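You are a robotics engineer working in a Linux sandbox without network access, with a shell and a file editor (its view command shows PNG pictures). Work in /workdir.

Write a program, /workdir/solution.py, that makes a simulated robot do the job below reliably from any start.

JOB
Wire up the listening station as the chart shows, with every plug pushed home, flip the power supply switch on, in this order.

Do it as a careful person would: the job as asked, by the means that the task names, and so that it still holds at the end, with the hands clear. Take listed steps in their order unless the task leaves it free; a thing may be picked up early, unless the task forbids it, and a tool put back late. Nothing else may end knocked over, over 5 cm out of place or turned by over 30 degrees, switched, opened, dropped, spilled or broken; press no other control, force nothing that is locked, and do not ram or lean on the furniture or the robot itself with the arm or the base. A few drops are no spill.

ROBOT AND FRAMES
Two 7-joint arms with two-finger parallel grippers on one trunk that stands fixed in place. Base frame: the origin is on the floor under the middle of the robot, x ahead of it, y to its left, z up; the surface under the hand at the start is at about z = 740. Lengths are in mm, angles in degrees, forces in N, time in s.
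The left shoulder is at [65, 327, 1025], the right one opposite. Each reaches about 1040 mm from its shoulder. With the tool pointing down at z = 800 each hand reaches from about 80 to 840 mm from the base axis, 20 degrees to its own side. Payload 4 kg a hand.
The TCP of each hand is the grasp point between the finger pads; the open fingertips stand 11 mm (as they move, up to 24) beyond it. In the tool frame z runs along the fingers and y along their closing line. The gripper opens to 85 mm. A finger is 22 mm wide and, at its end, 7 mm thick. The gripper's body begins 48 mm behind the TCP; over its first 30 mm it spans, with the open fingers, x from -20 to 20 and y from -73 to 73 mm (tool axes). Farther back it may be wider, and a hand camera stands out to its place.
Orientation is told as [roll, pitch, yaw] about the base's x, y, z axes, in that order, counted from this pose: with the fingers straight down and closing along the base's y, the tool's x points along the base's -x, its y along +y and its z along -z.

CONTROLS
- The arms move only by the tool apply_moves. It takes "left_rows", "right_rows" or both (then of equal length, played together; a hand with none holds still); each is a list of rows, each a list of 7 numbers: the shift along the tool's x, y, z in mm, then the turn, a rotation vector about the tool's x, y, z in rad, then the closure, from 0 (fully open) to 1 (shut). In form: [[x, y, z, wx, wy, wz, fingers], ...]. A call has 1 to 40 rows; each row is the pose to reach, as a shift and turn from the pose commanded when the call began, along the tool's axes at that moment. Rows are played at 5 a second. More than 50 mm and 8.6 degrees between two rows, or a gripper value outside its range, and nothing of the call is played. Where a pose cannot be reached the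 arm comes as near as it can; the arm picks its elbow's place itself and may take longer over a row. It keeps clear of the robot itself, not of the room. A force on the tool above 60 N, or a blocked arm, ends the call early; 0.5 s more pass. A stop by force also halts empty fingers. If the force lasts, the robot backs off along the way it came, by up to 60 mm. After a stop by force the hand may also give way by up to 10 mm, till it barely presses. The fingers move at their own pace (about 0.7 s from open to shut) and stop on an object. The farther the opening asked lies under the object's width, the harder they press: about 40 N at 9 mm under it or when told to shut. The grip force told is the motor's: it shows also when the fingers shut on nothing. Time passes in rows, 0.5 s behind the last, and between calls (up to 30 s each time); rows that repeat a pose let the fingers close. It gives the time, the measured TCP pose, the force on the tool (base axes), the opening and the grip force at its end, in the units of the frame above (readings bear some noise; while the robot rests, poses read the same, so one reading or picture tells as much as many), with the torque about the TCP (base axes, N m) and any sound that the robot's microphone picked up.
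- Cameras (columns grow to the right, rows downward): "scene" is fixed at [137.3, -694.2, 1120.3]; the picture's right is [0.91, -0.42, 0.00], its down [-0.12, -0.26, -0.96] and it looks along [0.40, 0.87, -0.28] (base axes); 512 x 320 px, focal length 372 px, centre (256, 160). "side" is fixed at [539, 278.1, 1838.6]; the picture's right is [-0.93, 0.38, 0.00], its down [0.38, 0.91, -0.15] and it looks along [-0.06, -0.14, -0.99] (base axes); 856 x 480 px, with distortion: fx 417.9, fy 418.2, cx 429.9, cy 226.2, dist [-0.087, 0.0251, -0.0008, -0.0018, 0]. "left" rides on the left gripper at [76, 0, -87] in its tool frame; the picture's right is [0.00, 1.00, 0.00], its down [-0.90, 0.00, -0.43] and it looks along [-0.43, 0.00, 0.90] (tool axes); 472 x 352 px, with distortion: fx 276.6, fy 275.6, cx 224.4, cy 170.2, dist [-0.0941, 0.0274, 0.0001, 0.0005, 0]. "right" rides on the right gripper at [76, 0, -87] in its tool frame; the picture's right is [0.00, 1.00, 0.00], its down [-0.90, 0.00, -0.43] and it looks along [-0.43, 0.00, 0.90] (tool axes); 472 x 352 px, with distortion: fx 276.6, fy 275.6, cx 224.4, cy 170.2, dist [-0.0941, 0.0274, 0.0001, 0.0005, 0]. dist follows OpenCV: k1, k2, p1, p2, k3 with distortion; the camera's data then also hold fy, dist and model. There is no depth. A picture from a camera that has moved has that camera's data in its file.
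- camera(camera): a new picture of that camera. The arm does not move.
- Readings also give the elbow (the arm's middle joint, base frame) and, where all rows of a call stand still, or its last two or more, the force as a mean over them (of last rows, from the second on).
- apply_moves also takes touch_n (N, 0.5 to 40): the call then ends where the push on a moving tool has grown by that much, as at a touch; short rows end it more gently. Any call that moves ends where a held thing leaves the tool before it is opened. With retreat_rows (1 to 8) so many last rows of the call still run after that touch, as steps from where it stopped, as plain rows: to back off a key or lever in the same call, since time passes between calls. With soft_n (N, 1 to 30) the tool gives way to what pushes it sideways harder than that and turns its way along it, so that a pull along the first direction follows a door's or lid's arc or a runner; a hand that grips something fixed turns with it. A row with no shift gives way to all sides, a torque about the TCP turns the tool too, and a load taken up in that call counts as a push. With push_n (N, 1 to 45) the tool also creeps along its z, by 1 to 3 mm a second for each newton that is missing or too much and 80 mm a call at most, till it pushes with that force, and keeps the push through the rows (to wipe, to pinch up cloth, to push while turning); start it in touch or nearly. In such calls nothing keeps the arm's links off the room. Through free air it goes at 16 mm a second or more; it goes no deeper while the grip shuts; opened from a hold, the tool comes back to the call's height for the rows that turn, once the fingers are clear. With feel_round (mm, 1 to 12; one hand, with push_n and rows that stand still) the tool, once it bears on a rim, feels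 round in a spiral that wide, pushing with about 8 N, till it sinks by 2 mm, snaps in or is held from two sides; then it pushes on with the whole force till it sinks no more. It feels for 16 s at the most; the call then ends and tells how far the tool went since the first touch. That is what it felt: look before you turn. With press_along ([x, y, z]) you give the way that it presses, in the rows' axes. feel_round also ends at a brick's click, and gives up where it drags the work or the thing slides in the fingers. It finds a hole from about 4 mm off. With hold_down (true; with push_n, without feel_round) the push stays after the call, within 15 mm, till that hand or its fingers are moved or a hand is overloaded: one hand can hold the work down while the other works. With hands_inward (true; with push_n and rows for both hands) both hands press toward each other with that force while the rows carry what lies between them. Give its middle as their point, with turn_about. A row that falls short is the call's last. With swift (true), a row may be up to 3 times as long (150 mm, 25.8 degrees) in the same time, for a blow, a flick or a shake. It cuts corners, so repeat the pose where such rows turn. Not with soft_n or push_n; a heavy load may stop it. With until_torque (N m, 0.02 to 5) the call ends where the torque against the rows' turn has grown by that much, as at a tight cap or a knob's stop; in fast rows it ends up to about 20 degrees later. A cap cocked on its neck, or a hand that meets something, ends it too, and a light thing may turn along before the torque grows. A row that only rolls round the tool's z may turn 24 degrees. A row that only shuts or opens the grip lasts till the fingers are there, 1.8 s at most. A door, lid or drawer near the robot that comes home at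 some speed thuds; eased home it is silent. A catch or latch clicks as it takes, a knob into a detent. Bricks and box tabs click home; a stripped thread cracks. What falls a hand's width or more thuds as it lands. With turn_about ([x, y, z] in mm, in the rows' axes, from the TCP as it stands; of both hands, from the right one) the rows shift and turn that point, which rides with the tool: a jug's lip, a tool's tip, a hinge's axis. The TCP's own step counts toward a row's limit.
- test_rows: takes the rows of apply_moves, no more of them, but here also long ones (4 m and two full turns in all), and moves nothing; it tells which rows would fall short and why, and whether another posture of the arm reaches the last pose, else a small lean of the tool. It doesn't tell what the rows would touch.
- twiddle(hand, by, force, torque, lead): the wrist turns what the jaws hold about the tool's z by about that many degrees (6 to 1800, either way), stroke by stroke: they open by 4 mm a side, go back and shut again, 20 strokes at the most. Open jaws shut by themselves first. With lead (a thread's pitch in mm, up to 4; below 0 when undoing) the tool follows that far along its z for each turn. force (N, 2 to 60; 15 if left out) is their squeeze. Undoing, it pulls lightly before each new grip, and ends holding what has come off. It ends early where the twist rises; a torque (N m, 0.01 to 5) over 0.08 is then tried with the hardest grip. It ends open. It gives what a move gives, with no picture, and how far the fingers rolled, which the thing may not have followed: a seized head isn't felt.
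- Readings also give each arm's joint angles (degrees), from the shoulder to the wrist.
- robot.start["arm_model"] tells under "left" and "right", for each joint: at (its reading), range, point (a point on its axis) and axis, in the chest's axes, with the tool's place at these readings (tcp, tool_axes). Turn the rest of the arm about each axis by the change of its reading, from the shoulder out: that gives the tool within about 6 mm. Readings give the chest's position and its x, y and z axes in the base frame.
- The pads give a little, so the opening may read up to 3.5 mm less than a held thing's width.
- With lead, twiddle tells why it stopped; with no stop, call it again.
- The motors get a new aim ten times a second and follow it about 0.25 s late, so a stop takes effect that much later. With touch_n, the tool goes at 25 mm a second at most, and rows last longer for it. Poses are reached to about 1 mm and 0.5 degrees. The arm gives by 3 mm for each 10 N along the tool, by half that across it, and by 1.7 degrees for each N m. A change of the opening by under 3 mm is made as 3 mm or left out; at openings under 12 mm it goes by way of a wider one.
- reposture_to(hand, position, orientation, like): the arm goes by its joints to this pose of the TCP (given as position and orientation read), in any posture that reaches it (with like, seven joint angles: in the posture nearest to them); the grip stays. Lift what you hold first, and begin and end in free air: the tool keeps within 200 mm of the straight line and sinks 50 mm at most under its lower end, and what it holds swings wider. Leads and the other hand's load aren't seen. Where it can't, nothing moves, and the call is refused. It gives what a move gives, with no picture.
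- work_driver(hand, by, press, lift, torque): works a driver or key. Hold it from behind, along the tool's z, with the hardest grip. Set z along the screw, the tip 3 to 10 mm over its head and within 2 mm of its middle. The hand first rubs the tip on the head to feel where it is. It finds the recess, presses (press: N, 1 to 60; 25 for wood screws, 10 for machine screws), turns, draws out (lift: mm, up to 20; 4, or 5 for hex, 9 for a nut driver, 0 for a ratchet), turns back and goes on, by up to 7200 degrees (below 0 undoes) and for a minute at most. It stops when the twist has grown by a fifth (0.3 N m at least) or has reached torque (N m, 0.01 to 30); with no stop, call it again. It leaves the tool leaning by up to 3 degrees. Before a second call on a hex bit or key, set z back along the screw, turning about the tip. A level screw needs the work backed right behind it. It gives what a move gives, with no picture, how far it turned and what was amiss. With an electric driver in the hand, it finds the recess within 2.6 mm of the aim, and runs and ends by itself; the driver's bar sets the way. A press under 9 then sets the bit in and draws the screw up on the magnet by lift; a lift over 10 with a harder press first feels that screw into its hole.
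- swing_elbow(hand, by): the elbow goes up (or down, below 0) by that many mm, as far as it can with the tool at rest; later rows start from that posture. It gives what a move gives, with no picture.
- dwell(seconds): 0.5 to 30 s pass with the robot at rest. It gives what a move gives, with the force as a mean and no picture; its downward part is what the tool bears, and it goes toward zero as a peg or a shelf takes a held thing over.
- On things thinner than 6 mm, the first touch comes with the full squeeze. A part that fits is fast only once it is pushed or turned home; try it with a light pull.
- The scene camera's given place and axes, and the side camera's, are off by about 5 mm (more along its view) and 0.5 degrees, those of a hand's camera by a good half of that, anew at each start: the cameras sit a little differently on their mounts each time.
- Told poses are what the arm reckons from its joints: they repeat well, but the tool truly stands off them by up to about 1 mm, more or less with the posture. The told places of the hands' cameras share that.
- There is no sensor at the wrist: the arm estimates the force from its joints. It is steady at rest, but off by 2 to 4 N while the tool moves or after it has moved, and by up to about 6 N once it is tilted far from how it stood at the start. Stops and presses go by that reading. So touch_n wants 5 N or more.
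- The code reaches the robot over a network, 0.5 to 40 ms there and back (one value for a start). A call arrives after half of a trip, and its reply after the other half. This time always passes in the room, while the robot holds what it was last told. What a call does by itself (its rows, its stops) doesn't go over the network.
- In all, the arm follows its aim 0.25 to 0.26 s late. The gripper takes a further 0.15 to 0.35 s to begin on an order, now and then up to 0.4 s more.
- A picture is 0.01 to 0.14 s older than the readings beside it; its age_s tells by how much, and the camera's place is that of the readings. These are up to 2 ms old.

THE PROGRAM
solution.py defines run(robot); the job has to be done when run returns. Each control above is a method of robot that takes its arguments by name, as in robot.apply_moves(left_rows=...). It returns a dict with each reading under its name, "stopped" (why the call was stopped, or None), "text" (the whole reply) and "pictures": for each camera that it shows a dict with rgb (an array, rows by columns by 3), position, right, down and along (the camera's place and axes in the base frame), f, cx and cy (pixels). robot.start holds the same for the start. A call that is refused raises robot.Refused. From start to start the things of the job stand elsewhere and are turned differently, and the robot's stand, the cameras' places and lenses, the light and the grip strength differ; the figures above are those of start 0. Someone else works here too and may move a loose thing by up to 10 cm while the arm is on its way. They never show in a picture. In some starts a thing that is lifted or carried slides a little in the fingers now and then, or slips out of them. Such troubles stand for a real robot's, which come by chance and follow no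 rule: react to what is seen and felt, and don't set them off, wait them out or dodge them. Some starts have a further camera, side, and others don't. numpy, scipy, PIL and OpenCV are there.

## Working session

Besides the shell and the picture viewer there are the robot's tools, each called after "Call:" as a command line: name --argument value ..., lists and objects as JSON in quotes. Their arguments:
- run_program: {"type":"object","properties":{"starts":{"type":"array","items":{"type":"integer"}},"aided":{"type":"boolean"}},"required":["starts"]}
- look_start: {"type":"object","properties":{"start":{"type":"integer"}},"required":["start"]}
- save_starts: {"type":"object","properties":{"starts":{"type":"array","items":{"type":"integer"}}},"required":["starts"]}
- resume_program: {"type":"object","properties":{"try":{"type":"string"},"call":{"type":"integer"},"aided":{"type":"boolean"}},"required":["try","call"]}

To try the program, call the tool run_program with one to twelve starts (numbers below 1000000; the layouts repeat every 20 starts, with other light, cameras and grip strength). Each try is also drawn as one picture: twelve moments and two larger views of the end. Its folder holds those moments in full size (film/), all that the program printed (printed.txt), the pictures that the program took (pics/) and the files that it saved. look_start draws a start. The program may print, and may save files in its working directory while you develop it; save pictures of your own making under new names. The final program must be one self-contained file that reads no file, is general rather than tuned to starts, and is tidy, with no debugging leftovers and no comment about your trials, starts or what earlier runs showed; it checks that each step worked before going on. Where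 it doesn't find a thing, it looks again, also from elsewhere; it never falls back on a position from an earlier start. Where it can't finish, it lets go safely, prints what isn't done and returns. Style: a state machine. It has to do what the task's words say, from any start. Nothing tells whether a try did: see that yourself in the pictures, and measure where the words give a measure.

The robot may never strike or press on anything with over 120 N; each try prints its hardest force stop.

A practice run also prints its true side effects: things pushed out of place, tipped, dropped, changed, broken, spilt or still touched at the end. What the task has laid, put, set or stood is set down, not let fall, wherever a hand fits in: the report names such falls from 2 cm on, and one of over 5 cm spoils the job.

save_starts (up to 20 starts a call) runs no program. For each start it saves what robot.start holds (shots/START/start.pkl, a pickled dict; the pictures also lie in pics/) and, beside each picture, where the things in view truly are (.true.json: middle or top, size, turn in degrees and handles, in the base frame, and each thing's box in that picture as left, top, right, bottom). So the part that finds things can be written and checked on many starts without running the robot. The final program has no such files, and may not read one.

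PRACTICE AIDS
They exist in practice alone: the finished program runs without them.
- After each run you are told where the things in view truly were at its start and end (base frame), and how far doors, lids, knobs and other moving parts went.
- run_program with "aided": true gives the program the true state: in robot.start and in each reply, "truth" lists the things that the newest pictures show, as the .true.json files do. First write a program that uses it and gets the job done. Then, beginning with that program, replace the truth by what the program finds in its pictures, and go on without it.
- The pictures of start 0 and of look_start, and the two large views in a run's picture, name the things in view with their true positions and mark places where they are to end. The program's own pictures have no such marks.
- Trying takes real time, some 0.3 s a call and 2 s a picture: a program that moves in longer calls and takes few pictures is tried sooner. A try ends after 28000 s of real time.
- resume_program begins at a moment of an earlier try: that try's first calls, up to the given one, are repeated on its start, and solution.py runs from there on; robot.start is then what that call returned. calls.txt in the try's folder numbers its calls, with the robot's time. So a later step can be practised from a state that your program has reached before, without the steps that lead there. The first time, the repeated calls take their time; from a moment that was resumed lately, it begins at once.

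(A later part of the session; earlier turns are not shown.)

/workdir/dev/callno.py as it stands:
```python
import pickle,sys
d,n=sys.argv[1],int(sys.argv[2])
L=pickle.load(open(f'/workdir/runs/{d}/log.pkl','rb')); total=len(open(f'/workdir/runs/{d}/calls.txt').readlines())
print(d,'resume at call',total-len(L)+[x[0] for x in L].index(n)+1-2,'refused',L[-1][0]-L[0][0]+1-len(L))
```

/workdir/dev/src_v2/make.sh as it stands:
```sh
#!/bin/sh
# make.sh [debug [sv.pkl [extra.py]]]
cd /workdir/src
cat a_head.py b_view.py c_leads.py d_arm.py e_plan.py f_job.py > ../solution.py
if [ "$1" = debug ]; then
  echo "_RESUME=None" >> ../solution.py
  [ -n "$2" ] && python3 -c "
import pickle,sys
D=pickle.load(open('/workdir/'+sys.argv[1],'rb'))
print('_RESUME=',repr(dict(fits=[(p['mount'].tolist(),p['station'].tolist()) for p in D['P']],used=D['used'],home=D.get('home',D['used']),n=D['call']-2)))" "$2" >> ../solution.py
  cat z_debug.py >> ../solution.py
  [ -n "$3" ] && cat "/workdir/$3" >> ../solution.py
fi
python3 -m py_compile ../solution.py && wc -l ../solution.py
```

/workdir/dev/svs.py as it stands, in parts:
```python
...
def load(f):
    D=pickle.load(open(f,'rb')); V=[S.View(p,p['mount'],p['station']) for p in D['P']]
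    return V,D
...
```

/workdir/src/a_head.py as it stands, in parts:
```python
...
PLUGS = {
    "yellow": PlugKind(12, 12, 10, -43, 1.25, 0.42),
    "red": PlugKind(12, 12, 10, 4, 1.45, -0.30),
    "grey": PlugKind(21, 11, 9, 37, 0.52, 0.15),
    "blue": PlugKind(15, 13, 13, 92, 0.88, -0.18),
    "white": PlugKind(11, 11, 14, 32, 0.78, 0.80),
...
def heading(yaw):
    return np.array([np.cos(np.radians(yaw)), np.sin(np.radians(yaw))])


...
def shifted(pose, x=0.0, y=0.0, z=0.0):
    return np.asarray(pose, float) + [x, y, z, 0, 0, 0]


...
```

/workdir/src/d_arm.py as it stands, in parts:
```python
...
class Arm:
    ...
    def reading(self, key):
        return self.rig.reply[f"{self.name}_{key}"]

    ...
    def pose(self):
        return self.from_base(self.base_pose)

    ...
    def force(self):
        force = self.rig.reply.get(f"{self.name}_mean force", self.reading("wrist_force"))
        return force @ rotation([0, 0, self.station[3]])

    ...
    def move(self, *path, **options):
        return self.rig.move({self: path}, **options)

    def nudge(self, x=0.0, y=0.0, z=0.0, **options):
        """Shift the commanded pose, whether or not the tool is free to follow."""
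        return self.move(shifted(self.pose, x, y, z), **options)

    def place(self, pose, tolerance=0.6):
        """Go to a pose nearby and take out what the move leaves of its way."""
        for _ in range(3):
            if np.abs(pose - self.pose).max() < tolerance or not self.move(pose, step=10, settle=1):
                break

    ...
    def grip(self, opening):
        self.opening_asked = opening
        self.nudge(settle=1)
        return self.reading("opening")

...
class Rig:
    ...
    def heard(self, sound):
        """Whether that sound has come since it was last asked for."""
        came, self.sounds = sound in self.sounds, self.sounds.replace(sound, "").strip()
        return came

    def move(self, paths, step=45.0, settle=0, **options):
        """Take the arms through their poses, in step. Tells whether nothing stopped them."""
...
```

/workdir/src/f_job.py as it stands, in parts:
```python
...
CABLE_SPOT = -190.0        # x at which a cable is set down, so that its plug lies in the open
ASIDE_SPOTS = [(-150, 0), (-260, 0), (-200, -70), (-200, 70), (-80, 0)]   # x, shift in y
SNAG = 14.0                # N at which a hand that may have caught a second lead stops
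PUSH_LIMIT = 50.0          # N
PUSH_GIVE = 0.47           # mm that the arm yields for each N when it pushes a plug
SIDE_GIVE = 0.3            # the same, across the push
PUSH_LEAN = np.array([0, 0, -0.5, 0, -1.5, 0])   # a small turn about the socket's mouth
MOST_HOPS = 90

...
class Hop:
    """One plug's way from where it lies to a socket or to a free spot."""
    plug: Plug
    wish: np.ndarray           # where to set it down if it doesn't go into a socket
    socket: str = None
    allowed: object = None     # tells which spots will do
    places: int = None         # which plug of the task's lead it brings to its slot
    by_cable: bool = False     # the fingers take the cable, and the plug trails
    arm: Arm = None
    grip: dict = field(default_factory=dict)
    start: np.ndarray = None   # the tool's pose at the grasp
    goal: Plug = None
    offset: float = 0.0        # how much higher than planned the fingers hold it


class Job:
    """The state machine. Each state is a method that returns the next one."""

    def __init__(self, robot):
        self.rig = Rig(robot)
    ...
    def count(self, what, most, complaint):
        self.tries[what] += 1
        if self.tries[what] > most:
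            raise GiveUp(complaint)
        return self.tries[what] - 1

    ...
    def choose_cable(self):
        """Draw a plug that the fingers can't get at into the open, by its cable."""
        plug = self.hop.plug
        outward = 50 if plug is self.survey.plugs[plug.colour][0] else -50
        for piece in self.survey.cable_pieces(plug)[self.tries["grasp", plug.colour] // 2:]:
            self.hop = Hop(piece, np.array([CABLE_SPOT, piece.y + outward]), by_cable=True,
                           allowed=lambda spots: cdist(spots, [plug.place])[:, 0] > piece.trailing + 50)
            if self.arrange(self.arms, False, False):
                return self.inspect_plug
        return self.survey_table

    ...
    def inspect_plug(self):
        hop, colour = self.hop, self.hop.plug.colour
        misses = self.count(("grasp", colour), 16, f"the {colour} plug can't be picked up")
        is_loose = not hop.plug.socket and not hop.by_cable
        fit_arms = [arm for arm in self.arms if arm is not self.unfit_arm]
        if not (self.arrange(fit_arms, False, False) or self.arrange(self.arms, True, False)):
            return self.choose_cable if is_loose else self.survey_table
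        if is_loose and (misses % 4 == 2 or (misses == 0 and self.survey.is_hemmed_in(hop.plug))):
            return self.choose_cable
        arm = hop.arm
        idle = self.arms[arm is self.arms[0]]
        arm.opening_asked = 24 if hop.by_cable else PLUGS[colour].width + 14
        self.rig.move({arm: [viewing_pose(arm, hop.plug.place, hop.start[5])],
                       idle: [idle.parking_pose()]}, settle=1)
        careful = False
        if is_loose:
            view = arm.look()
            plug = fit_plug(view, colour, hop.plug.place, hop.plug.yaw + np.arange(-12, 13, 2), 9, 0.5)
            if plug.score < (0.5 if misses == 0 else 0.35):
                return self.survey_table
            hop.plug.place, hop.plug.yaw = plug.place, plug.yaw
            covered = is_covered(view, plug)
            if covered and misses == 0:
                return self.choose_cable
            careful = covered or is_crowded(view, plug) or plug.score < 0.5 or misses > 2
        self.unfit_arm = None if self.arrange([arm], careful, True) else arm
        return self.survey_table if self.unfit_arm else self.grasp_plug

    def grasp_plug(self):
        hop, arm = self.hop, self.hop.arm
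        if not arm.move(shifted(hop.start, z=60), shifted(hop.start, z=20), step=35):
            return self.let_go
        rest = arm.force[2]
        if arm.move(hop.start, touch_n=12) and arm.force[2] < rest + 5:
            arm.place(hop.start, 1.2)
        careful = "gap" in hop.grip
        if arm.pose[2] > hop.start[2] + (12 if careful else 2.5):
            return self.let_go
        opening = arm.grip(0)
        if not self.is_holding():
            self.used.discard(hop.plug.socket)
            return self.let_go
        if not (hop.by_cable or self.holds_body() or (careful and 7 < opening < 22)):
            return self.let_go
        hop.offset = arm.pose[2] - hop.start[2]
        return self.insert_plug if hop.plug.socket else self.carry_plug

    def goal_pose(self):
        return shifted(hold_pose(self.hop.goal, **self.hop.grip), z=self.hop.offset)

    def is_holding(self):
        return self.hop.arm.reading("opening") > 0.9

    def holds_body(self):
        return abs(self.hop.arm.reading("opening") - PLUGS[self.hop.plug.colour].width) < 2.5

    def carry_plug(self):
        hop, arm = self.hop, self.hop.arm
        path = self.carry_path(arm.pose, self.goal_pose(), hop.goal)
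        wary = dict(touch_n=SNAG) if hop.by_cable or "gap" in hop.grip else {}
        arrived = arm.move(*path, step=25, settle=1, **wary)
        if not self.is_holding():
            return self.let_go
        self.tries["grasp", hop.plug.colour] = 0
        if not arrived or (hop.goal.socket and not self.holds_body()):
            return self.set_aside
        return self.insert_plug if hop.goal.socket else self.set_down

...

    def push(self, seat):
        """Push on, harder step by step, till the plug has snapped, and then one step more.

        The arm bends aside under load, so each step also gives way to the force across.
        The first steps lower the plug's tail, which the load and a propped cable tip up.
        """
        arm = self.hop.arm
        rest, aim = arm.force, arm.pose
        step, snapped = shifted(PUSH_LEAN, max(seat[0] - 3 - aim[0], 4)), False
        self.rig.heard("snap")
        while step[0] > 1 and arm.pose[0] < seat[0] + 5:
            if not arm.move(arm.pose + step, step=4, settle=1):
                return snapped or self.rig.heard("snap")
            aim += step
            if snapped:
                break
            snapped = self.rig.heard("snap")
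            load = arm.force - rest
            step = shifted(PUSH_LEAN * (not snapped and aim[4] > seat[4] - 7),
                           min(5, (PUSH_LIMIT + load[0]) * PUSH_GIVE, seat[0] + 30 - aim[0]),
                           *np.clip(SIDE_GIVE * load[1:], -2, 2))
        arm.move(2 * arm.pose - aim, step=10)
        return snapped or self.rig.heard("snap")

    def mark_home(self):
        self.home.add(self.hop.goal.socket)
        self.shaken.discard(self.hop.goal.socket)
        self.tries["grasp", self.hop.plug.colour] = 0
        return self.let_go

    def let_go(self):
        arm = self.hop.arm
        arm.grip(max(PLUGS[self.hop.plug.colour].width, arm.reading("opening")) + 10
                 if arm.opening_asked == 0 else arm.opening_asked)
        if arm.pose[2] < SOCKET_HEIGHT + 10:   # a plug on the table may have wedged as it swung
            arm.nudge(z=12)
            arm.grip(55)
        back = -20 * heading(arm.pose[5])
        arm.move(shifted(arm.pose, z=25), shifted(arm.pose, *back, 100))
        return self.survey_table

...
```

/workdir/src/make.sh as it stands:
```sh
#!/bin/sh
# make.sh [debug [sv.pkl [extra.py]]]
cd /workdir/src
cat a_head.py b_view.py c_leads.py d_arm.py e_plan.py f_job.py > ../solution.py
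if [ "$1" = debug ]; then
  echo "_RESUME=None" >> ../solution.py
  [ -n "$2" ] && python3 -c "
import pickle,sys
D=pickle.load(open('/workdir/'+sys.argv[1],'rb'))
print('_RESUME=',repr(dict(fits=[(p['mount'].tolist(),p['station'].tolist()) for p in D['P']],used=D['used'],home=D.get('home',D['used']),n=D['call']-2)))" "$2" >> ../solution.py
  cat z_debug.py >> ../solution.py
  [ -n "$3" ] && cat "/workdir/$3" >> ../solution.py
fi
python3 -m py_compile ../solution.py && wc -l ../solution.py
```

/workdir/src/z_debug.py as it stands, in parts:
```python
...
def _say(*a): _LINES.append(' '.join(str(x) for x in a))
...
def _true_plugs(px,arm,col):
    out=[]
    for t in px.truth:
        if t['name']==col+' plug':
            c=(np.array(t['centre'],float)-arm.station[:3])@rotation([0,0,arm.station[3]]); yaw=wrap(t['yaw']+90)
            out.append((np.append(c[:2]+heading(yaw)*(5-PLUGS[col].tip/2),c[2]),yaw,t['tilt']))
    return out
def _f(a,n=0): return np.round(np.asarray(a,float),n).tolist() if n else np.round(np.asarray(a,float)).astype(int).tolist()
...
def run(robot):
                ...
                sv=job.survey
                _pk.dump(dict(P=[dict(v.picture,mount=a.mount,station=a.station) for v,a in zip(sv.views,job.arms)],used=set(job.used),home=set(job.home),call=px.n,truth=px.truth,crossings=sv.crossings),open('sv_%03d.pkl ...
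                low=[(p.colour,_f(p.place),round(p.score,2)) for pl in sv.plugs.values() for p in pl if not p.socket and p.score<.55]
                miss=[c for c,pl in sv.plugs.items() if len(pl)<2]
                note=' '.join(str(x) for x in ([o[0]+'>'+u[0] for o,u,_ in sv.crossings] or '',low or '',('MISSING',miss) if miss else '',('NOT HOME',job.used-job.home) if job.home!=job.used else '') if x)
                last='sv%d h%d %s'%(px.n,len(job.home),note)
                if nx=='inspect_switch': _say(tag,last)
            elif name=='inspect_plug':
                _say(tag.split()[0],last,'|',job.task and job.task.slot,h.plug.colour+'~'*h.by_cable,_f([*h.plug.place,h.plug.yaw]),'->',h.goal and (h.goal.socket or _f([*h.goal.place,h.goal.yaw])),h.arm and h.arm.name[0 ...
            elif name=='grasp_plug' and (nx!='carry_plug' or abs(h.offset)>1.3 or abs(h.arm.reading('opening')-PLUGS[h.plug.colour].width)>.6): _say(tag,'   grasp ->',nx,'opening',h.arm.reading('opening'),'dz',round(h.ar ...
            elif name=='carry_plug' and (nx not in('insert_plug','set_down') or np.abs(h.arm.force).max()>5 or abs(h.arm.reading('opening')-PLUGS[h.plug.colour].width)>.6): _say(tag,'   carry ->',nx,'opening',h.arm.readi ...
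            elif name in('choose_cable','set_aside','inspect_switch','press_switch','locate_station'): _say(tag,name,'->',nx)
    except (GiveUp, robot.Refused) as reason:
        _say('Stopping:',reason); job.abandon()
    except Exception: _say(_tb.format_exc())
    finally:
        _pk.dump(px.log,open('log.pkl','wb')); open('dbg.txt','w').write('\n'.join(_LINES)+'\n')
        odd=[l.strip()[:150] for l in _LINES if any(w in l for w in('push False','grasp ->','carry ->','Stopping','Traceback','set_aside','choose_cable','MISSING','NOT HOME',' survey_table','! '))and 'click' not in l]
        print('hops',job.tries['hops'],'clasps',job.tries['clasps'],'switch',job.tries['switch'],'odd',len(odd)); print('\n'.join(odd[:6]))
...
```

View /workdir/dev/m.png

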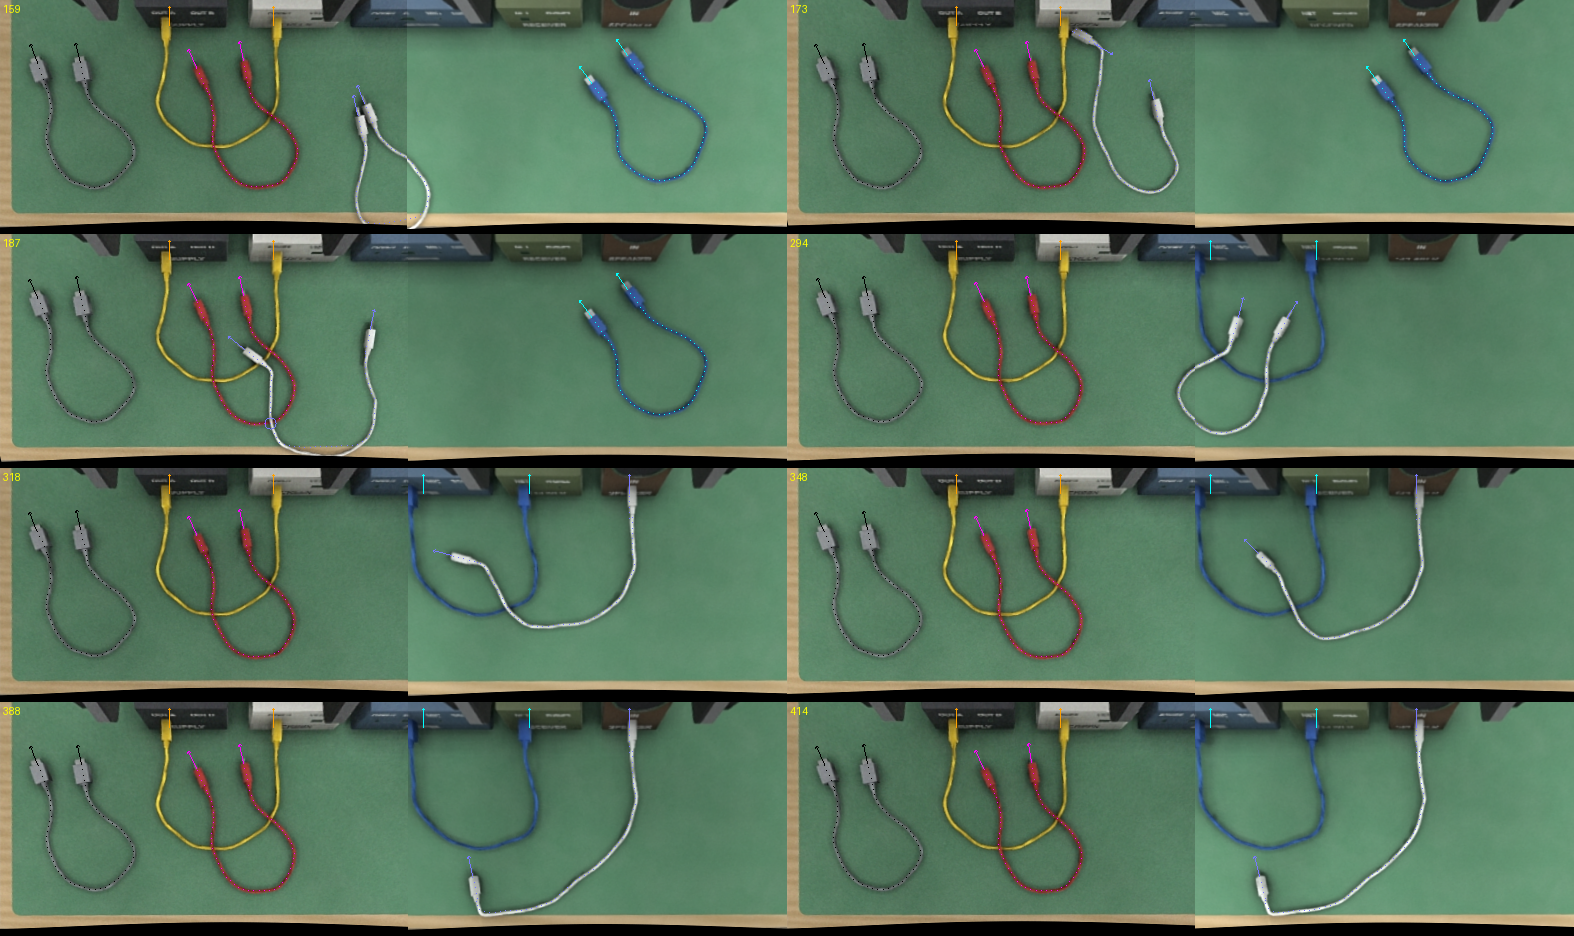

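```bash
cd /workdir; python3 - <<'E'
def edit(p,pairs):
    s=open(p).read()
    for a,b in pairs:
        assert s.count(a)==1,(p,a,s.count(a))
        s=s.replace(a,b)
    open(p,'w').write(s)
edit('src/f_job.py',[('''allowed=lambda spots: cdist(spots, [plug.place])[:, 0] > piece.trailing + 50)''',
'''allowed=lambda spots: (spots[:, 0] < CABLE_SPOT + 60)
                           & (cdist(spots, [piece.place])[:, 0] > 45))'''),
('''        return self.survey_table if self.unfit_arm else self.grasp_plug

    def grasp_plug(self):
        hop, arm = self.hop, self.hop.arm
        if not arm.move(shifted(hop.start, z=60), shifted(hop.start, z=20), step=35):
            return self.let_go
''','''        if self.unfit_arm:
            return self.survey_table
        return self.level_plug if is_loose and hop.goal.socket else self.grasp_plug

    def level_plug(self):
        """Press the plug flat with the shut fingers. Tipped by its cable, it would jam."""
        hop, arm = self.hop, self.hop.arm
        opening, arm.opening_asked = arm.opening_asked, 0
        edge = 11 * np.sign(hop.grip["tilt"])
        press = shifted(hop.start, *(-(edge + 3) * heading(hop.plug.yaw)),
                        PLUGS[hop.plug.colour].height - 5.5)
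        if arm.move(shifted(press, z=55), shifted(press, z=22), step=35):
            arm.move(press, touch_n=15, settle=1)
        arm.nudge(z=15)
        arm.grip(opening)
        return self.grasp_plug

    def grasp_plug(self):
        hop, arm = self.hop, self.hop.arm
        heights = (60, 20) if arm.pose[2] > hop.start[2] + 60 else (20,)
        if not arm.move(*(shifted(hop.start, z=z) for z in heights), step=35):
            return self.let_go
''')])
edit('src/z_debug.py',[("nx if nx!='grasp_plug' else '')","nx if nx not in('grasp_plug','level_plug') else '',*['t%d'%min(T,key=lambda t:np.linalg.norm(t[0][:2]-h.plug.place))[2] for T in [_true_plugs(px,job.arms[0],h.plug.colour)] if T and nx=='level_plug'])")])
E
python3 dev/callno.py 025_start12002 388;python3 dev/callno.py 025_start12002 318; src/make.sh debug runs/025_start12002/sv_388.pkl
```

```text
025_start12002 resume at call 386 refused 0
025_start12002 resume at call 316 refused 0
1511 ../solution.py
```

Call:
resume_program --try "025_start12002" --call 386 --aided true

```text
start 12002: the program ran to its end; ended at 1092 s after 417 calls; force stops 0; side effects: none; picture: runs/026_start12002/film.png
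truly, at the start (base frame, mm): yellow lead middle [457.0, 134.0, 742.0]; yellow plug middle [572.0, 131.0, 746.0], turned -108.0 degrees; yellow plug middle [551.0, 67.0, 746.0], turned -108.0 degrees; red lead middle [401.0, -252.0, 742.0]; red plug middle [516.0, -256.0, 746.0], turned -109.0 degrees; red plug middle [494.0, -321.0, 746.0], turned -109.0 degrees; grey lead middle [481.0, 300.0, 742.0]; grey plug middle [591.0, 333.0, 745.0], turned -90.0 degrees; grey plug middle [590.0, 265.0, 745.0], turned -90.0 degrees; blue lead middle [466.0, -476.0, 743.0]; blue plug middle [534.0, -381.0, 746.0], turned -53.0 degrees; blue plug middle [576.0, -435.0, 746.0], turned -53.0 degrees; white lead middle [382.0, -83.0, 742.0]; white plug middle [484.0, -25.0, 745.0], turned -77.0 degrees; white plug middle [499.0, -91.0, 745.0], turned -77.0 degrees; power supply switch middle [672.0, 235.0, 804.0], turned to -12.0 degrees (shut -12.0, open 12.0)
truly, at the end (base frame, mm): yellow lead middle [507.0, 188.0, 751.0]; yellow plug middle [615.0, 261.0, 769.0], turned -89.0 degrees; yellow plug middle [615.0, 107.0, 769.0], turned -91.0 degrees; red lead middle [517.0, 86.0, 753.0]; red plug middle [615.0, 209.0, 769.0], turned -89.0 degrees; red plug middle [616.0, -34.0, 770.0], turned -90.0 degrees; grey lead middle [505.0, -15.0, 752.0]; grey plug middle [615.0, 50.0, 769.0], turned -90.0 degrees; grey plug middle [615.0, -76.0, 769.0], turned -91.0 degrees; blue lead middle [508.0, -205.0, 752.0]; blue plug middle [617.0, -120.0, 770.0], turned -89.0 degrees; blue plug middle [617.0, -279.0, 770.0], turned -90.0 degrees; white lead middle [447.0, -394.0, 751.0]; white plug middle [419.0, -270.0, 750.0], turned -90.0 degrees; white plug middle [618.0, -430.0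, 770.0], turned -90.0 degrees; power supply switch middle [672.0, 235.0, 804.0], turned to -12.0 degrees (shut -12.0, open 12.0)
truly, parts that move: power supply switch turns from -12 (shut) to 12 (open) degrees: -12 at the start, -12 to -12 on the way, -12 at the end
hops 16 clasps 0 switch 0 odd 16
733s #543    grasp -> let_go opening 14.8 dz -0.8 F [-2, 0, 0]
push False dy -0.3 yz [-0.6, 4.3] yaw 0 tilt 72 [(-9.8, -14, -2, 4), (-10.1, -23, -1, 6), (-10.3, -31, -1, 6), (-9.6, -38, -2, 5), (3.3, -24, 1, 4), (
774s #575 set_aside -> set_down
push False dy -0.3 yz [0.4, 5.3] yaw 0 tilt 70 [(-11.5, -17, 0, 3), (-11.7, -24, 0, 2), (-11.9, -35, -1, 5), (-8.5, -37, -1, 6), (4.0, -24, -1, 6), (4
821s #608 set_aside -> set_down
push False dy -0.3 yz [-0.6, 4.3] yaw 0 tilt 70 [(-10.8, -16, -2, 4), (-11.1, -23, -2, 5), (-11.7, -33, -2, 6), (-10.3, -38, -2, 6), (3.9, -24, 0, 8),
Not done: white plug in computer sound, power supply switched on
```

```bash
cd /workdir; cut -c1-150 runs/026_start12002/dbg.txt | grep -v "call "; python3 - <<'E'
import pickle
L=pickle.load(open('runs/026_start12002/log.pkl','rb'))
for n,k,kw,r in L:
    if 537<=n<=544 and k=='apply_moves': print(n,r['right_position'],r['right_orientation'],r['right_wrist_force'],r['right_opening'],r['stopped'])
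E
```

```text
544s sv389 h5  | None red [-67, -89, 12] -> computer power l   t87
      push True dy -0.8 yz [-0.4, 1.9] yaw 0 tilt 87 [(-2.1, -13, 2, 1, 'S'), (-1.1, -20, 3, 5), (-1.2, -1, -1, 0)]
571s sv412 h6  | None red [-73, -25, 41] -> supply out B l   t90
      push True dy -0.4 yz [-0.0, 0.9] yaw 0 tilt 90 [(-0.2, -13, 0, 4, 'S'), (0.1, -21, 2, 7), (0.1, -1, 0, 2)]
598s sv436 h7  | None grey [-67, 154, 10] -> [-76, -82, 0] l  
618s sv451 h7  | None grey [-68, 212, 51] -> [-124, -8, 0] l  
637s sv466 h7  | None grey [-77, -80, -27] -> computer video l   t85
      push True dy -0.4 yz [-0.2, 1.9] yaw 0 tilt 90 [(-7.0, -5, 2, 2), (-6.6, -14, 3, 3), (-5.5, -18, 5, 5), (-5.5, -26, 6, 6), (-5.6, -31, 6, 6), (-
670s sv494 h8  | None grey [-116, -23, 69] -> [-68, -186, 0] l {'tilt': 0, 'gap': 5.0, 'along': -2} 
698s sv509 h8  | None grey [-68, -186, 0] -> screen video l   t89
      push True dy -0.2 yz [0.3, 0.9] yaw 0 tilt 89 [(-2.2, -22, 0, 4, 'S'), (-1.9, -30, 2, 5), (-1.9, 0, 1, 1)]
724s sv533 h9  | None white [-232, -436, 22] -> computer sound r   t65
 733s #543    grasp -> let_go opening 14.8 dz -0.8 F [-2, 0, 0]
743s sv550 h9  | None white [-232, -437, 25] -> computer sound r   t65
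      push False dy -0.3 yz [-0.6, 4.3] yaw 0 tilt 72 [(-9.8, -14, -2, 4), (-10.1, -23, -1, 6), (-10.3, -31, -1, 6), (-9.6, -38, -2, 5), (3.3, -24, 1,
 774s #575 set_aside -> set_down
786s sv583 h9  | None white [-134, -431, -11] -> computer sound r   t67
      push False dy -0.3 yz [0.4, 5.3] yaw 0 tilt 70 [(-11.5, -17, 0, 3), (-11.7, -24, 0, 2), (-11.9, -35, -1, 5), (-8.5, -37, -1, 6), (4.0, -24, -1, 
 821s #608 set_aside -> set_down
833s sv616 h9  | None white [-235, -418, 32] -> computer sound r   t68
      push False dy -0.3 yz [-0.6, 4.3] yaw 0 tilt 70 [(-10.8, -16, -2, 4), (-11.1, -23, -2, 5), (-11.7, -33, -2, 6), (-10.3, -38, -2, 6), (3.9, -24, 
 870s #643 set_aside -> set_down
882s sv651 h9  | None white [-223, -504, -5] -> computer sound r   t69
      push False dy -0.3 yz [-0.5, 4.3] yaw -1 tilt 70 [(-10.6, -15, 0, 4), (-10.9, -24, -1, 5), (-11.1, -32, 0, 6), (-9.4, -37, -1, 5), (4.0, -25, 1,
 920s #679 set_aside -> set_down
932s sv687 h9  | None white [-241, -409, 43] -> computer sound r   t70
      push False dy -0.4 yz [0.4, 4.3] yaw 1 tilt 72 [(-10.4, -14, 0, 4), (-10.4, -23, -1, 4), (-11.0, -31, 0, 6), (-10.7, -37, -1, 5), (4.0, -23, 0, 
 961s #711 set_aside -> set_down
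973s sv719 h9  | None white [-102, -431, -13] -> computer sound r   t71
      push False dy -0.3 yz [-0.6, 3.3] yaw 0 tilt 72 [(-11.5, -17, -1, 3), (-12.2, -28, -3, 6), (-12.5, -36, -3, 7), (3.3, -15, 0, 4), (2.9, -24, -1,
1003s #745 set_aside -> set_down
1016s sv753 h9  | None white [-109, -431, -13] -> computer sound r   t71
      push False dy -0.3 yz [-0.6, 4.3] yaw 0 tilt 73 [(-12.0, -18, -1, 4), (-12.6, -26, -1, 5), (-12.8, -37, -2, 7), (-10.8, -40, -3, 6), (4.1, -23, 
1049s #777 set_aside -> set_down
1062s sv785 h9  | None white [-235, -436, 21] -> computer sound r   t70
Stopping: the plug doesn't go into computer sound
537 [397.3, -202.0, 795.0] [0.2, -14.9, 21.9] [-0.4, -0.3, 1.2] 0.0 None
538 [395.8, -203.5, 780.8] [-0.3, -15.0, 22.1] [-1.2, -1.3, 5.2] 0.0 stopped in row 2 (right hand): the force on the tool changed by as much as was asked; the commanded pose now lies on the row's line, as far along as the tool got
539 [397.3, -202.8, 794.3] [-0.3, -15.1, 22.1] [-1.7, 0.1, -1.2] 0.0 None
540 [396.9, -202.8, 794.2] [-0.3, -15.1, 22.1] [-1.7, 0.0, -1.4] 24.8 None
541 [389.3, -205.3, 788.1] [-0.3, -15.1, 22.1] [-0.2, 1.0, -0.6] 24.8 None
542 [389.2, -205.1, 766.5] [0.2, -14.8, 22.4] [-0.7, -0.4, -0.2] 24.8 None
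543 [390.0, -205.7, 766.5] [0.2, -14.8, 22.5] [-2.0, -0.1, -0.3] 14.8 None
544 [390.0, -205.7, 766.5] [0.2, -14.8, 22.5] [-1.9, 0.0, -0.1] 25.2 None
```

```bash
cd /workdir; python3 - <<'E'
p='src/f_job.py'; s=open(p).read()
a=s.index('        if self.unfit_arm:\n            return self.survey_table'); b=s.index('        if not self.is_holding():\n            self.used.discard')
s=s[:a]+'''        return self.survey_table if self.unfit_arm else self.grasp_plug

    def grasp_plug(self):
        hop, arm = self.hop, self.hop.arm
        careful, levelling = "gap" in hop.grip, bool(hop.goal.socket and not hop.plug.socket)
        start = shifted(hop.start, z=STROKE * levelling)
        if not arm.move(shifted(start, z=60), shifted(start, z=20), step=35):
            return self.let_go
        rest = arm.force[2]
        if arm.move(start, touch_n=12) and arm.force[2] < rest + 5:
            arm.place(start, 1.2)
        if arm.pose[2] > start[2] + (12 if careful else 2.5):
            return self.let_go
        if levelling:   # a stroke down its sides lays the plug flat; tipped by its cable, it would jam
            arm.grip(PLUGS[hop.plug.colour].width - 1.5)
            arm.move(shifted(arm.pose, z=hop.start[2] - 6 - arm.pose[2]), step=2.5, settle=1)
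        opening = arm.grip(0)
'''+s[b:]
s=s.replace("SNAG = 14.0","STROKE = 5.0\nSNAG = 14.0")
open(p,'w').write(s)
p='src/z_debug.py'; s=open(p).read()
s=s.replace("nx not in('grasp_plug','level_plug')","nx!='grasp_plug'").replace("if T and nx=='level_plug'","if T and nx=='grasp_plug' and h.goal.socket")
s=s.replace("elif name=='grasp_plug' and (nx!='carry_plug' or","elif name=='grasp_plug' and h.goal.socket and nx=='carry_plug': _say('      flat',round(h.offset,1),_f(h.arm.force),[(r[h.arm.name+'_opening'],r[h.arm.name+'_grasp_force']) for _,_,_,r in px.log[-3:]])\n            elif name=='grasp_plug' and (nx!='carry_plug' or")
open(p,'w').write(s)
E
python3 dev/callno.py 026_start12002 533; src/make.sh debug runs/025_start12002/sv_388.pkl
```

```text
026_start12002 resume at call 531 refused 0
1501 ../solution.py
```

Call:
resume_program --try "025_start12002" --call 386 --aided true

```text
start 12002: the program ran to its end; ended at 910 s after 280 calls; force stops 0; side effects: none; picture: runs/027_start12002/film.png
truly, at the start (base frame, mm): yellow lead middle [457.0, 134.0, 742.0]; yellow plug middle [572.0, 131.0, 746.0], turned -108.0 degrees; yellow plug middle [551.0, 67.0, 746.0], turned -108.0 degrees; red lead middle [401.0, -252.0, 742.0]; red plug middle [516.0, -256.0, 746.0], turned -109.0 degrees; red plug middle [494.0, -321.0, 746.0], turned -109.0 degrees; grey lead middle [481.0, 300.0, 742.0]; grey plug middle [591.0, 333.0, 745.0], turned -90.0 degrees; grey plug middle [590.0, 265.0, 745.0], turned -90.0 degrees; blue lead middle [466.0, -476.0, 743.0]; blue plug middle [534.0, -381.0, 746.0], turned -53.0 degrees; blue plug middle [576.0, -435.0, 746.0], turned -53.0 degrees; white lead middle [382.0, -83.0, 742.0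]; white plug middle [484.0, -25.0, 745.0], turned -77.0 degrees; white plug middle [499.0, -91.0, 745.0], turned -77.0 degrees; power supply switch middle [672.0, 235.0, 804.0], turned to -12.0 degrees (shut -12.0, open 12.0)
truly, at the end (base frame, mm): yellow lead middle [507.0, 188.0, 751.0]; yellow plug middle [615.0, 261.0, 769.0], turned -89.0 degrees; yellow plug middle [615.0, 107.0, 769.0], turned -91.0 degrees; red lead middle [517.0, 85.0, 752.0]; red plug middle [615.0, 209.0, 769.0], turned -90.0 degrees; red plug middle [615.0, -33.0, 769.0], turned -92.0 degrees; grey lead middle [505.0, -15.0, 753.0]; grey plug middle [615.0, 50.0, 770.0], turned -90.0 degrees; grey plug middle [615.0, -76.0, 769.0], turned -91.0 degrees; blue lead middle [508.0, -205.0, 752.0]; blue plug middle [617.0, -120.0, 770.0], turned -89.0 degrees; blue plug middle [617.0, -279.0, 770.0], turned -90.0 degrees; white lead middle [518.0, -326.0, 753.0]; white plug middle [618.0, -202.0, 771.0], turned -89.0 degrees; white plug middle [618.0, -430.0, 770.0], turned -90.0 degrees; power supply switch middle [673.0, 235.0, 804.0], turned to 12.0 degrees (shut -12.0, open 12.0)
truly, parts that move: power supply switch turns from -12 (shut) to 12 (open) degrees: -12 at the start, -12 to 12 on the way, 12 at the end
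hops 11 clasps 0 switch 2 odd 6
push False dy -0.3 yz [0.4, 3.3] yaw 1 tilt 77 [(-10.4, -17, -2, 5), (-10.7, -24, -2, 5), (-11.3, -34, -2, 6), (-9.5, -36, -1, 5), (3.6, -22, 2, 3), (
765s #556 set_aside -> set_down
push False dy -0.3 yz [-0.6, 2.3] yaw 0 tilt 78 [(-12.0, -19, -3, 7), (-12.3, -27, -3, 6), (-12.6, -34, -2, 6), (-5.0, -17, 2, -2), (-1.6, -34, -2, 7)
811s #587 set_aside -> set_down
push False dy -0.4 yz [0.4, 2.3] yaw 0 tilt 76 [(-11.0, -14, -1, 4), (-11.4, -23, 0, 5), (-11.6, -35, -2, 8), (-10.1, -37, -2, 5), (3.5, -22, 0, 1), (
857s #619 set_aside -> set_down
Wired up and switched on.
```

```bash
cd /workdir; cut -c1-170 $(ls -d runs/* | tail -1)/dbg.txt | grep -v "call " | head -50
```

```text
544s sv389 h5  | None red [-67, -89, 12] -> computer power l   t87
      flat 3.1 [-4, 4, 16] [(11.9, 17.4), (11.9, 17.5), (11.9, 38.9)]
      push True dy -0.8 yz [-0.4, 0.9] yaw 0 tilt 89 [(-1.4, -21, 3, 4, 'S'), (-1.1, -28, 4, 5), (-0.9, -2, 0, 2)]
574s sv413 h6  | None red [-74, -25, 39] -> supply out B l   t90
      flat 4.0 [-4, 0, 20] [(11.9, 17.8), (11.9, 18.0), (11.9, 38.8)]
      push True dy -0.4 yz [-0.0, 1.9] yaw 0 tilt 90 [(-0.5, -13, -2, 2, 'S'), (-0.2, -23, -1, 7), (-0.1, -2, 0, 3)]
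604s sv437 h7  | None grey [-67, 154, 10] -> [-76, -82, 0] l  
626s sv452 h7  | None grey [-68, 212, 51] -> [-124, -8, 0] l  
645s sv467 h7  | None grey [-75, -81, -28] -> computer video l   t85
      flat 2.3 [-3, 3, 17] [(20.9, 17.8), (20.9, 18.0), (20.9, 36.7)]
      push True dy -0.4 yz [-0.2, 0.9] yaw 0 tilt 89 [(-7.1, -8, 2, 2), (-6.5, -12, 3, 3), (-5.5, -19, 2, 4), (-5.5, -26, 4, 6), (-2.1, -26, 1, 2, 'S'), (-1.6, -30, 3, 4)
675s sv491 h8  | None grey [-113, -23, 69] -> [-68, -186, 0] l {'tilt': 0, 'gap': 5.0, 'along': -2} 
704s sv508 h8  | None grey [-68, -186, 0] -> screen video l   t89
      flat 3.7 [-3, 3, 18] [(21.2, 17.2), (20.9, 17.4), (20.9, 37.6)]
      push True dy -0.2 yz [0.3, 0.9] yaw 0 tilt 90 [(-7.1, -10, 2, 2), (-5.7, -15, 2, 4), (-5.1, -20, 5, 4), (-5.1, -29, 5, 8), (-0.9, -29, 3, 4, 'S'), (3.6, -30, 4, 3),
734s sv532 h9  | None white [-232, -436, 22] -> computer sound r   t65
      flat -1.0 [-4, -2, 15] [(15.1, 21.9), (10.8, 19.0), (10.8, 36.0)]
      push False dy -0.3 yz [0.4, 3.3] yaw 1 tilt 77 [(-10.4, -17, -2, 5), (-10.7, -24, -2, 5), (-11.3, -34, -2, 6), (-9.5, -36, -1, 5), (3.6, -22, 2, 3), (4.0, -33, -1, 
 765s #556 set_aside -> set_down
777s sv564 h9  | None white [-132, -426, -21] -> computer sound r   t65
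      flat -0.6 [-6, -1, 12] [(11.2, 18.5), (11.2, 19.2), (10.8, 36.2)]
      push False dy -0.3 yz [-0.6, 2.3] yaw 0 tilt 78 [(-12.0, -19, -3, 7), (-12.3, -27, -3, 6), (-12.6, -34, -2, 6), (-5.0, -17, 2, -2), (-1.6, -34, -2, 7), (0.7, -37, -
 811s #587 set_aside -> set_down
822s sv595 h9  | None white [-227, -414, 16] -> computer sound r   t66
      flat -1.2 [-5, 0, 14] [(11.2, 18.4), (10.8, 18.5), (10.8, 36.4)]
      push False dy -0.4 yz [0.4, 2.3] yaw 0 tilt 76 [(-11.0, -14, -1, 4), (-11.4, -23, 0, 5), (-11.6, -35, -2, 8), (-10.1, -37, -2, 5), (3.5, -22, 0, 1), (3.8, -30, -1, 
 857s #619 set_aside -> set_down
869s sv627 h9  | None white [-222, -469, -22] -> computer sound r   t65
      flat -1.2 [-4, 1, 13] [(15.1, 21.9), (10.8, 17.8), (10.8, 36.5)]
      push True dy -0.3 yz [0.4, 2.3] yaw 0 tilt 79 [(-9.6, -13, 0, 6), (-5.8, -16, -1, 5), (-5.8, -23, -2, 7), (-5.4, -32, -2, 6), (3.1, -24, 0, -3, 'S'), (3.9, -32, 0, 
 896s #652 sv652 h10 
 898s #654 inspect_switch -> press_switch
 908s #663 press_switch -> inspect_switch
 910s #666 inspect_switch -> None
```

```bash
cd /workdir; cat > dev/pstat.py <<'E'
import re,glob,sys,collections,numpy as np
R=collections.defaultdict(list)
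for d in sys.argv[1:]:
    L=[l for l in open(d+'/dbg.txt').read().split('\n') if 'push ' in l or '|' in l]
    for a,b in zip(L,L[1:]):
        m=re.search(r'push (\w+) dy \S+ yz \[(\S+), (\S+)\] yaw (\S+) tilt (\d+) (.*)',b); k=re.search(r'\| \S+ (\w+) ',a)
        if m and k:
            P=eval(m[6]); i=[j for j,p in enumerate(P) if len(p)>4]
            f=-min(p[1] for p in P[:i[0]+1]) if i else 99
            R[k[1]=='grey',int(m[5])].append(f)
for k in sorted(R): print('grey' if k[0] else 'other',k[1],len(R[k]),'median',np.median(R[k]),sorted(R[k])[-5:])
E
echo old; python3 dev/pstat.py runs/019_* ; echo lean; python3 dev/pstat.py runs/025_*
```

```text
old
other 85 1 median 35.0 [35]
other 87 3 median 25.0 [22, 25, 25]
other 88 8 median 14.0 [14, 14, 17, 22, 27]
other 89 4 median 15.5 [11, 15, 16, 19]
other 90 60 median 15.0 [23, 23, 23, 24, 28]
other 91 2 median 14.0 [13, 15]
other 92 2 median 11.5 [11, 12]
other 93 1 median 19.0 [19]
grey 83 1 median 99.0 [99]
grey 85 2 median 15.5 [0, 31]
grey 86 1 median 23.0 [23]
grey 87 1 median 99.0 [99]
grey 88 3 median 19.0 [11, 19, 27]
grey 89 1 median 14.0 [14]
grey 90 8 median 16.0 [13, 19, 20, 21, 22]
grey 91 2 median 18.5 [15, 22]
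grey 92 1 median 14.0 [14]
grey 94 1 median 14.0 [14]
grey 95 1 median 13.0 [13]
lean
other 74 1 median 99.0 [99]
other 79 1 median 99.0 [99]
other 86 1 median 11.0 [11]
other 87 7 median 14.0 [12, 14, 14, 18, 20]
other 88 5 median 13.0 [12, 13, 13, 14, 15]
other 89 6 median 14.5 [13, 14, 15, 17, 40]
other 90 56 median 25.5 [37, 38, 38, 41, 42]
other 91 3 median 34.0 [32, 34, 37]
other 92 2 median 34.5 [30, 39]
other 93 1 median 99.0 [99]
other 99 1 median 99.0 [99]
grey 83 1 median 18.0 [18]
grey 84 2 median 17.5 [14, 21]
grey 86 5 median 16.0 [14, 15, 16, 17, 24]
grey 87 2 median 16.0 [14, 18]
grey 88 4 median 14.5 [13, 14, 15, 21]
grey 89 2 median 16.0 [15, 17]
grey 90 4 median 13.5 [10, 13, 14, 20]
```

```bash
cd /workdir; python3 - <<'E'
p='src/f_job.py'; s=open(p).read()
a=s.index('    def push(self, seat):'); b=s.index('    def mark_home')
s=s[:a]+'''    def push(self, seat):
        """Push on, harder step by step, till the plug has snapped, and then one step more.

        The arm bends aside under load, so each step also gives way to the force across.
        """
        arm = self.hop.arm
        rest, aim = arm.force, arm.pose[:3]
        step, snapped = np.array([max(seat[0] - 3 - aim[0], 4), 0, 0]), False
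        self.rig.heard("snap")
        while step[0] > 1 and arm.pose[0] < seat[0] + 5:
            if not arm.nudge(*step, step=4, settle=1):
                return snapped or self.rig.heard("snap")
            aim += step
            if snapped:
                break
            snapped = self.rig.heard("snap")
            load = arm.force - rest
            forward = min(5, (PUSH_LIMIT + load[0]) * PUSH_GIVE, seat[0] + 30 - aim[0])
            step = np.append(forward, np.clip(SIDE_GIVE * load[1:], -2, 2))
        arm.nudge(*(arm.pose[:3] - aim), step=10)
        return snapped or self.rig.heard("snap")

'''+s[b:]
s=s.replace("PUSH_LEAN = np.array([0, 0, -0.5, 0, -1.5, 0])   # a small turn about the socket's mouth\n","")
a=s.index('    def grasp_plug(self):'); b=s.index('    def goal_pose')
s=s[:a]+'''    def grasp_plug(self):
        hop, arm = self.hop, self.hop.arm
        to_level = hop.goal.socket and not hop.plug.socket
        stroke = STROKES[self.tries["level", hop.goal.socket] % len(STROKES)] if to_level else 0
        start = shifted(hop.start, z=stroke)
        if not arm.move(shifted(start, z=60), shifted(start, z=20), step=35):
            return self.let_go
        rest = arm.force[2]
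        if arm.move(start, touch_n=12) and arm.force[2] < rest + 5:
            arm.place(start, 1.2)
        if arm.pose[2] > start[2] + (12 if hop.is_careful else 2.5):
            return self.let_go
        return self.level_plug if to_level else self.squeeze_plug

    def level_plug(self):
        """Stroke down the plug's sides in a light grip. Tipped by its cable, it would jam."""
        hop, arm = self.hop, self.hop.arm
        self.tries["level", hop.goal.socket] += 1
        arm.grip(PLUGS[hop.plug.colour].width - 1.5)
        arm.nudge(z=hop.start[2] - 5 - arm.pose[2], step=2, settle=1, touch_n=20)
        return self.squeeze_plug if arm.pose[2] < hop.start[2] + 3 else self.let_go

    def squeeze_plug(self):
        hop, arm = self.hop, self.hop.arm
        opening = arm.grip(0)
        if not self.is_holding():
            self.used.discard(hop.plug.socket)
            return self.let_go
        if not (hop.by_cable or self.holds_body() or (hop.is_careful and 7 < opening < 22)):
            return self.let_go
        hop.offset = arm.pose[2] - hop.start[2]
        return self.insert_plug if hop.plug.socket else self.carry_plug

'''+s[b:]
s=s.replace("STROKE = 5.0\n","STROKES = (2.0, 7.0, 11.0)   # from how much higher a plug is levelled, try by try\n")
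s=s.replace('''than planned the fingers hold it
''','''than planned the fingers hold it

    @property
    def is_careful(self):
        """Whether the fingers stop short of the table, as other leads lie about the plug."""
        return "gap" in self.grip
''')
s=s.replace('''hop.by_cable or "gap" in hop.grip else''','''hop.by_cable or hop.is_careful else''')
s=s.replace('''        arm.grip(max(PLUGS[self.hop.plug.colour].width, arm.reading("opening")) + 10
                 if arm.opening_asked == 0 else arm.opening_asked)
''','''        width = PLUGS[self.hop.plug.colour].width
        arm.grip(arm.opening_asked if arm.opening_asked > width
                 else max(width, arm.reading("opening")) + 10)
''')
open(p,'w').write(s)
p='src/z_debug.py'; s=open(p).read()
a=s.index("            elif name=='grasp_plug' and h.goal.socket"); b=s.index("            elif name=='carry_plug'")
s=s[:a]+'''            elif name=='level_plug' and nx!='let_go': _say('      flat',round(h.arm.pose[2]-h.start[2],1),_f(h.arm.force),h.arm.reading('opening'))
            elif name in('grasp_plug','level_plug','squeeze_plug') and (nx=='let_go' or (name=='squeeze_plug' and (abs(h.offset)>2.3 or abs(h.arm.reading('opening')-PLUGS[h.plug.colour].width)>.6))): _say(tag,'   grasp ->',name,nx,'opening',h.arm.reading('opening'),'dz',round(h.arm.pose[2]-h.start[2],1),'F',_f(h.arm.force))
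'''+s[b:]
open(p,'w').write(s)
E
src/make.sh debug runs/025_start12002/sv_388.pkl
```

```text
1514 ../solution.py
```

Call:
resume_program --try "025_start12002" --call 386 --aided true

```text
start 12002: the program ran to its end; ended at 818 s after 217 calls; force stops 0; side effects: none; picture: runs/028_start12002/film.png
truly, at the start (base frame, mm): yellow lead middle [457.0, 134.0, 742.0]; yellow plug middle [572.0, 131.0, 746.0], turned -108.0 degrees; yellow plug middle [551.0, 67.0, 746.0], turned -108.0 degrees; red lead middle [401.0, -252.0, 742.0]; red plug middle [516.0, -256.0, 746.0], turned -109.0 degrees; red plug middle [494.0, -321.0, 746.0], turned -109.0 degrees; grey lead middle [481.0, 300.0, 742.0]; grey plug middle [591.0, 333.0, 745.0], turned -90.0 degrees; grey plug middle [590.0, 265.0, 745.0], turned -90.0 degrees; blue lead middle [466.0, -476.0, 743.0]; blue plug middle [534.0, -381.0, 746.0], turned -53.0 degrees; blue plug middle [576.0, -435.0, 746.0], turned -53.0 degrees; white lead middle [382.0, -83.0, 742.0]; white plug middle [484.0, -25.0, 745.0], turned -77.0 degrees; white plug middle [499.0, -91.0, 745.0], turned -77.0 degrees; power supply switch middle [672.0, 235.0, 804.0], turned to -12.0 degrees (shut -12.0, open 12.0)
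truly, at the end (base frame, mm): yellow lead middle [507.0, 188.0, 751.0]; yellow plug middle [615.0, 261.0, 769.0], turned -89.0 degrees; yellow plug middle [615.0, 107.0, 769.0], turned -91.0 degrees; red lead middle [517.0, 85.0, 753.0]; red plug middle [616.0, 209.0, 770.0], turned -90.0 degrees; red plug middle [616.0, -33.0, 770.0], turned -91.0 degrees; grey lead middle [506.0, -15.0, 753.0]; grey plug middle [615.0, 50.0, 770.0], turned -90.0 degrees; grey plug middle [615.0, -76.0, 770.0], turned -90.0 degrees; blue lead middle [508.0, -205.0, 752.0]; blue plug middle [617.0, -120.0, 770.0], turned -89.0 degrees; blue plug middle [617.0, -279.0, 770.0], turned -90.0 degrees; white lead middle [517.0, -326.0, 753.0]; white plug middle [617.0, -202.0, 770.0], turned -90.0 degrees; white plug middle [618.0, -430.0, 770.0], turned -90.0 degrees; power supply switch middle [673.0, 235.0, 804.0], turned to 12.0 degrees (shut -12.0, open 12.0)
truly, parts that move: power supply switch turns from -12 (shut) to 12 (open) degrees: -12 at the start, -12 to 12 on the way, 12 at the end
hops 9 clasps 0 switch 2 odd 2
push False dy -0.3 yz [-0.6, 6.3] yaw 0 tilt 68 [(-10.6, -15, -1, 4), (-10.3, -24, -2, 5), (-9.8, -33, -2, 7), (-4.7, -32, -3, 7), (2.0, -28, -2, 8), 
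762s #554 set_aside -> set_down
Wired up and switched on.
```

```bash
cd /workdir; cut -c1-170 $(ls -d runs/* | tail -1)/dbg.txt | grep -v "call " | head -50
```

```text
545s sv389 h5  | None red [-67, -89, 10] -> computer power l   t87
      flat 1.4 [-3, 3, 11] 11.9
      push True dy -0.8 yz [0.6, 0.9] yaw 0 tilt 89 [(1.2, -16, 2, 3, 'S'), (1.3, -26, 5, 5), (0.9, -1, -2, 1)]
576s sv415 h6  | None red [-74, -25, 41] -> supply out B l   t90
      flat 1.7 [-3, 1, 14] 11.9
      push True dy -0.1 yz [1.0, 0.9] yaw 0 tilt 90 [(1.2, -11, 0, 3, 'S'), (1.3, -20, 1, 6), (1.0, -1, -2, 0)]
606s sv440 h7  | None grey [-67, 154, 10] -> [-76, -82, 0] l  
627s sv455 h7  | None grey [-68, 213, 51] -> [-124, -9, 0] l  
646s sv470 h7  | None grey [-76, -81, -26] -> computer video l   t85
      flat -0.2 [-3, 2, 9] 21.2
      push True dy -0.6 yz [0.8, 0.9] yaw 0 tilt 89 [(-0.5, -20, 5, 3, 'S'), (-0.4, -26, 5, 3), (-0.7, -2, 2, 0)]
677s sv493 h8  | None grey [-117, -24, 69] -> [-68, -186, 0] l {'tilt': 0, 'gap': 5.0, 'along': -2} 
704s sv508 h8  | None grey [-68, -186, 0] -> screen video l   t89
      flat 1.4 [-1, 1, 11] 20.9
      push True dy -0.2 yz [-0.7, 0.9] yaw 0 tilt 90 [(0.2, -20, 1, 3, 'S'), (0.4, -30, 4, 6), (-0.1, -2, -1, -2)]
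731s sv531 h9  | None white [-233, -436, 22] -> computer sound r   t65
      flat -1.1 [-4, -1, 13] 10.8
      push False dy -0.3 yz [-0.6, 6.3] yaw 0 tilt 68 [(-10.6, -15, -1, 4), (-10.3, -24, -2, 5), (-9.8, -33, -2, 7), (-4.7, -32, -3, 7), (2.0, -28, -2, 8), (7.1, -29, -1,
 762s #554 set_aside -> set_down
774s sv562 h9  | None white [-131, -427, -12] -> computer sound r   t65
      flat -0.2 [-7, -2, 12] 11.2
      push True dy -0.3 yz [-0.6, 1.3] yaw 0 tilt 86 [(-10.2, -15, -1, 6), (-5.2, -15, -1, 4), (-5.0, -24, -2, 6), (-4.5, -30, -1, 4), (-4.1, -37, -1, 4), (7.0, -24, 2, -
 802s #587 sv587 h10 
 804s #589 inspect_switch -> press_switch
 815s #600 press_switch -> inspect_switch
 818s #603 inspect_switch -> None
```

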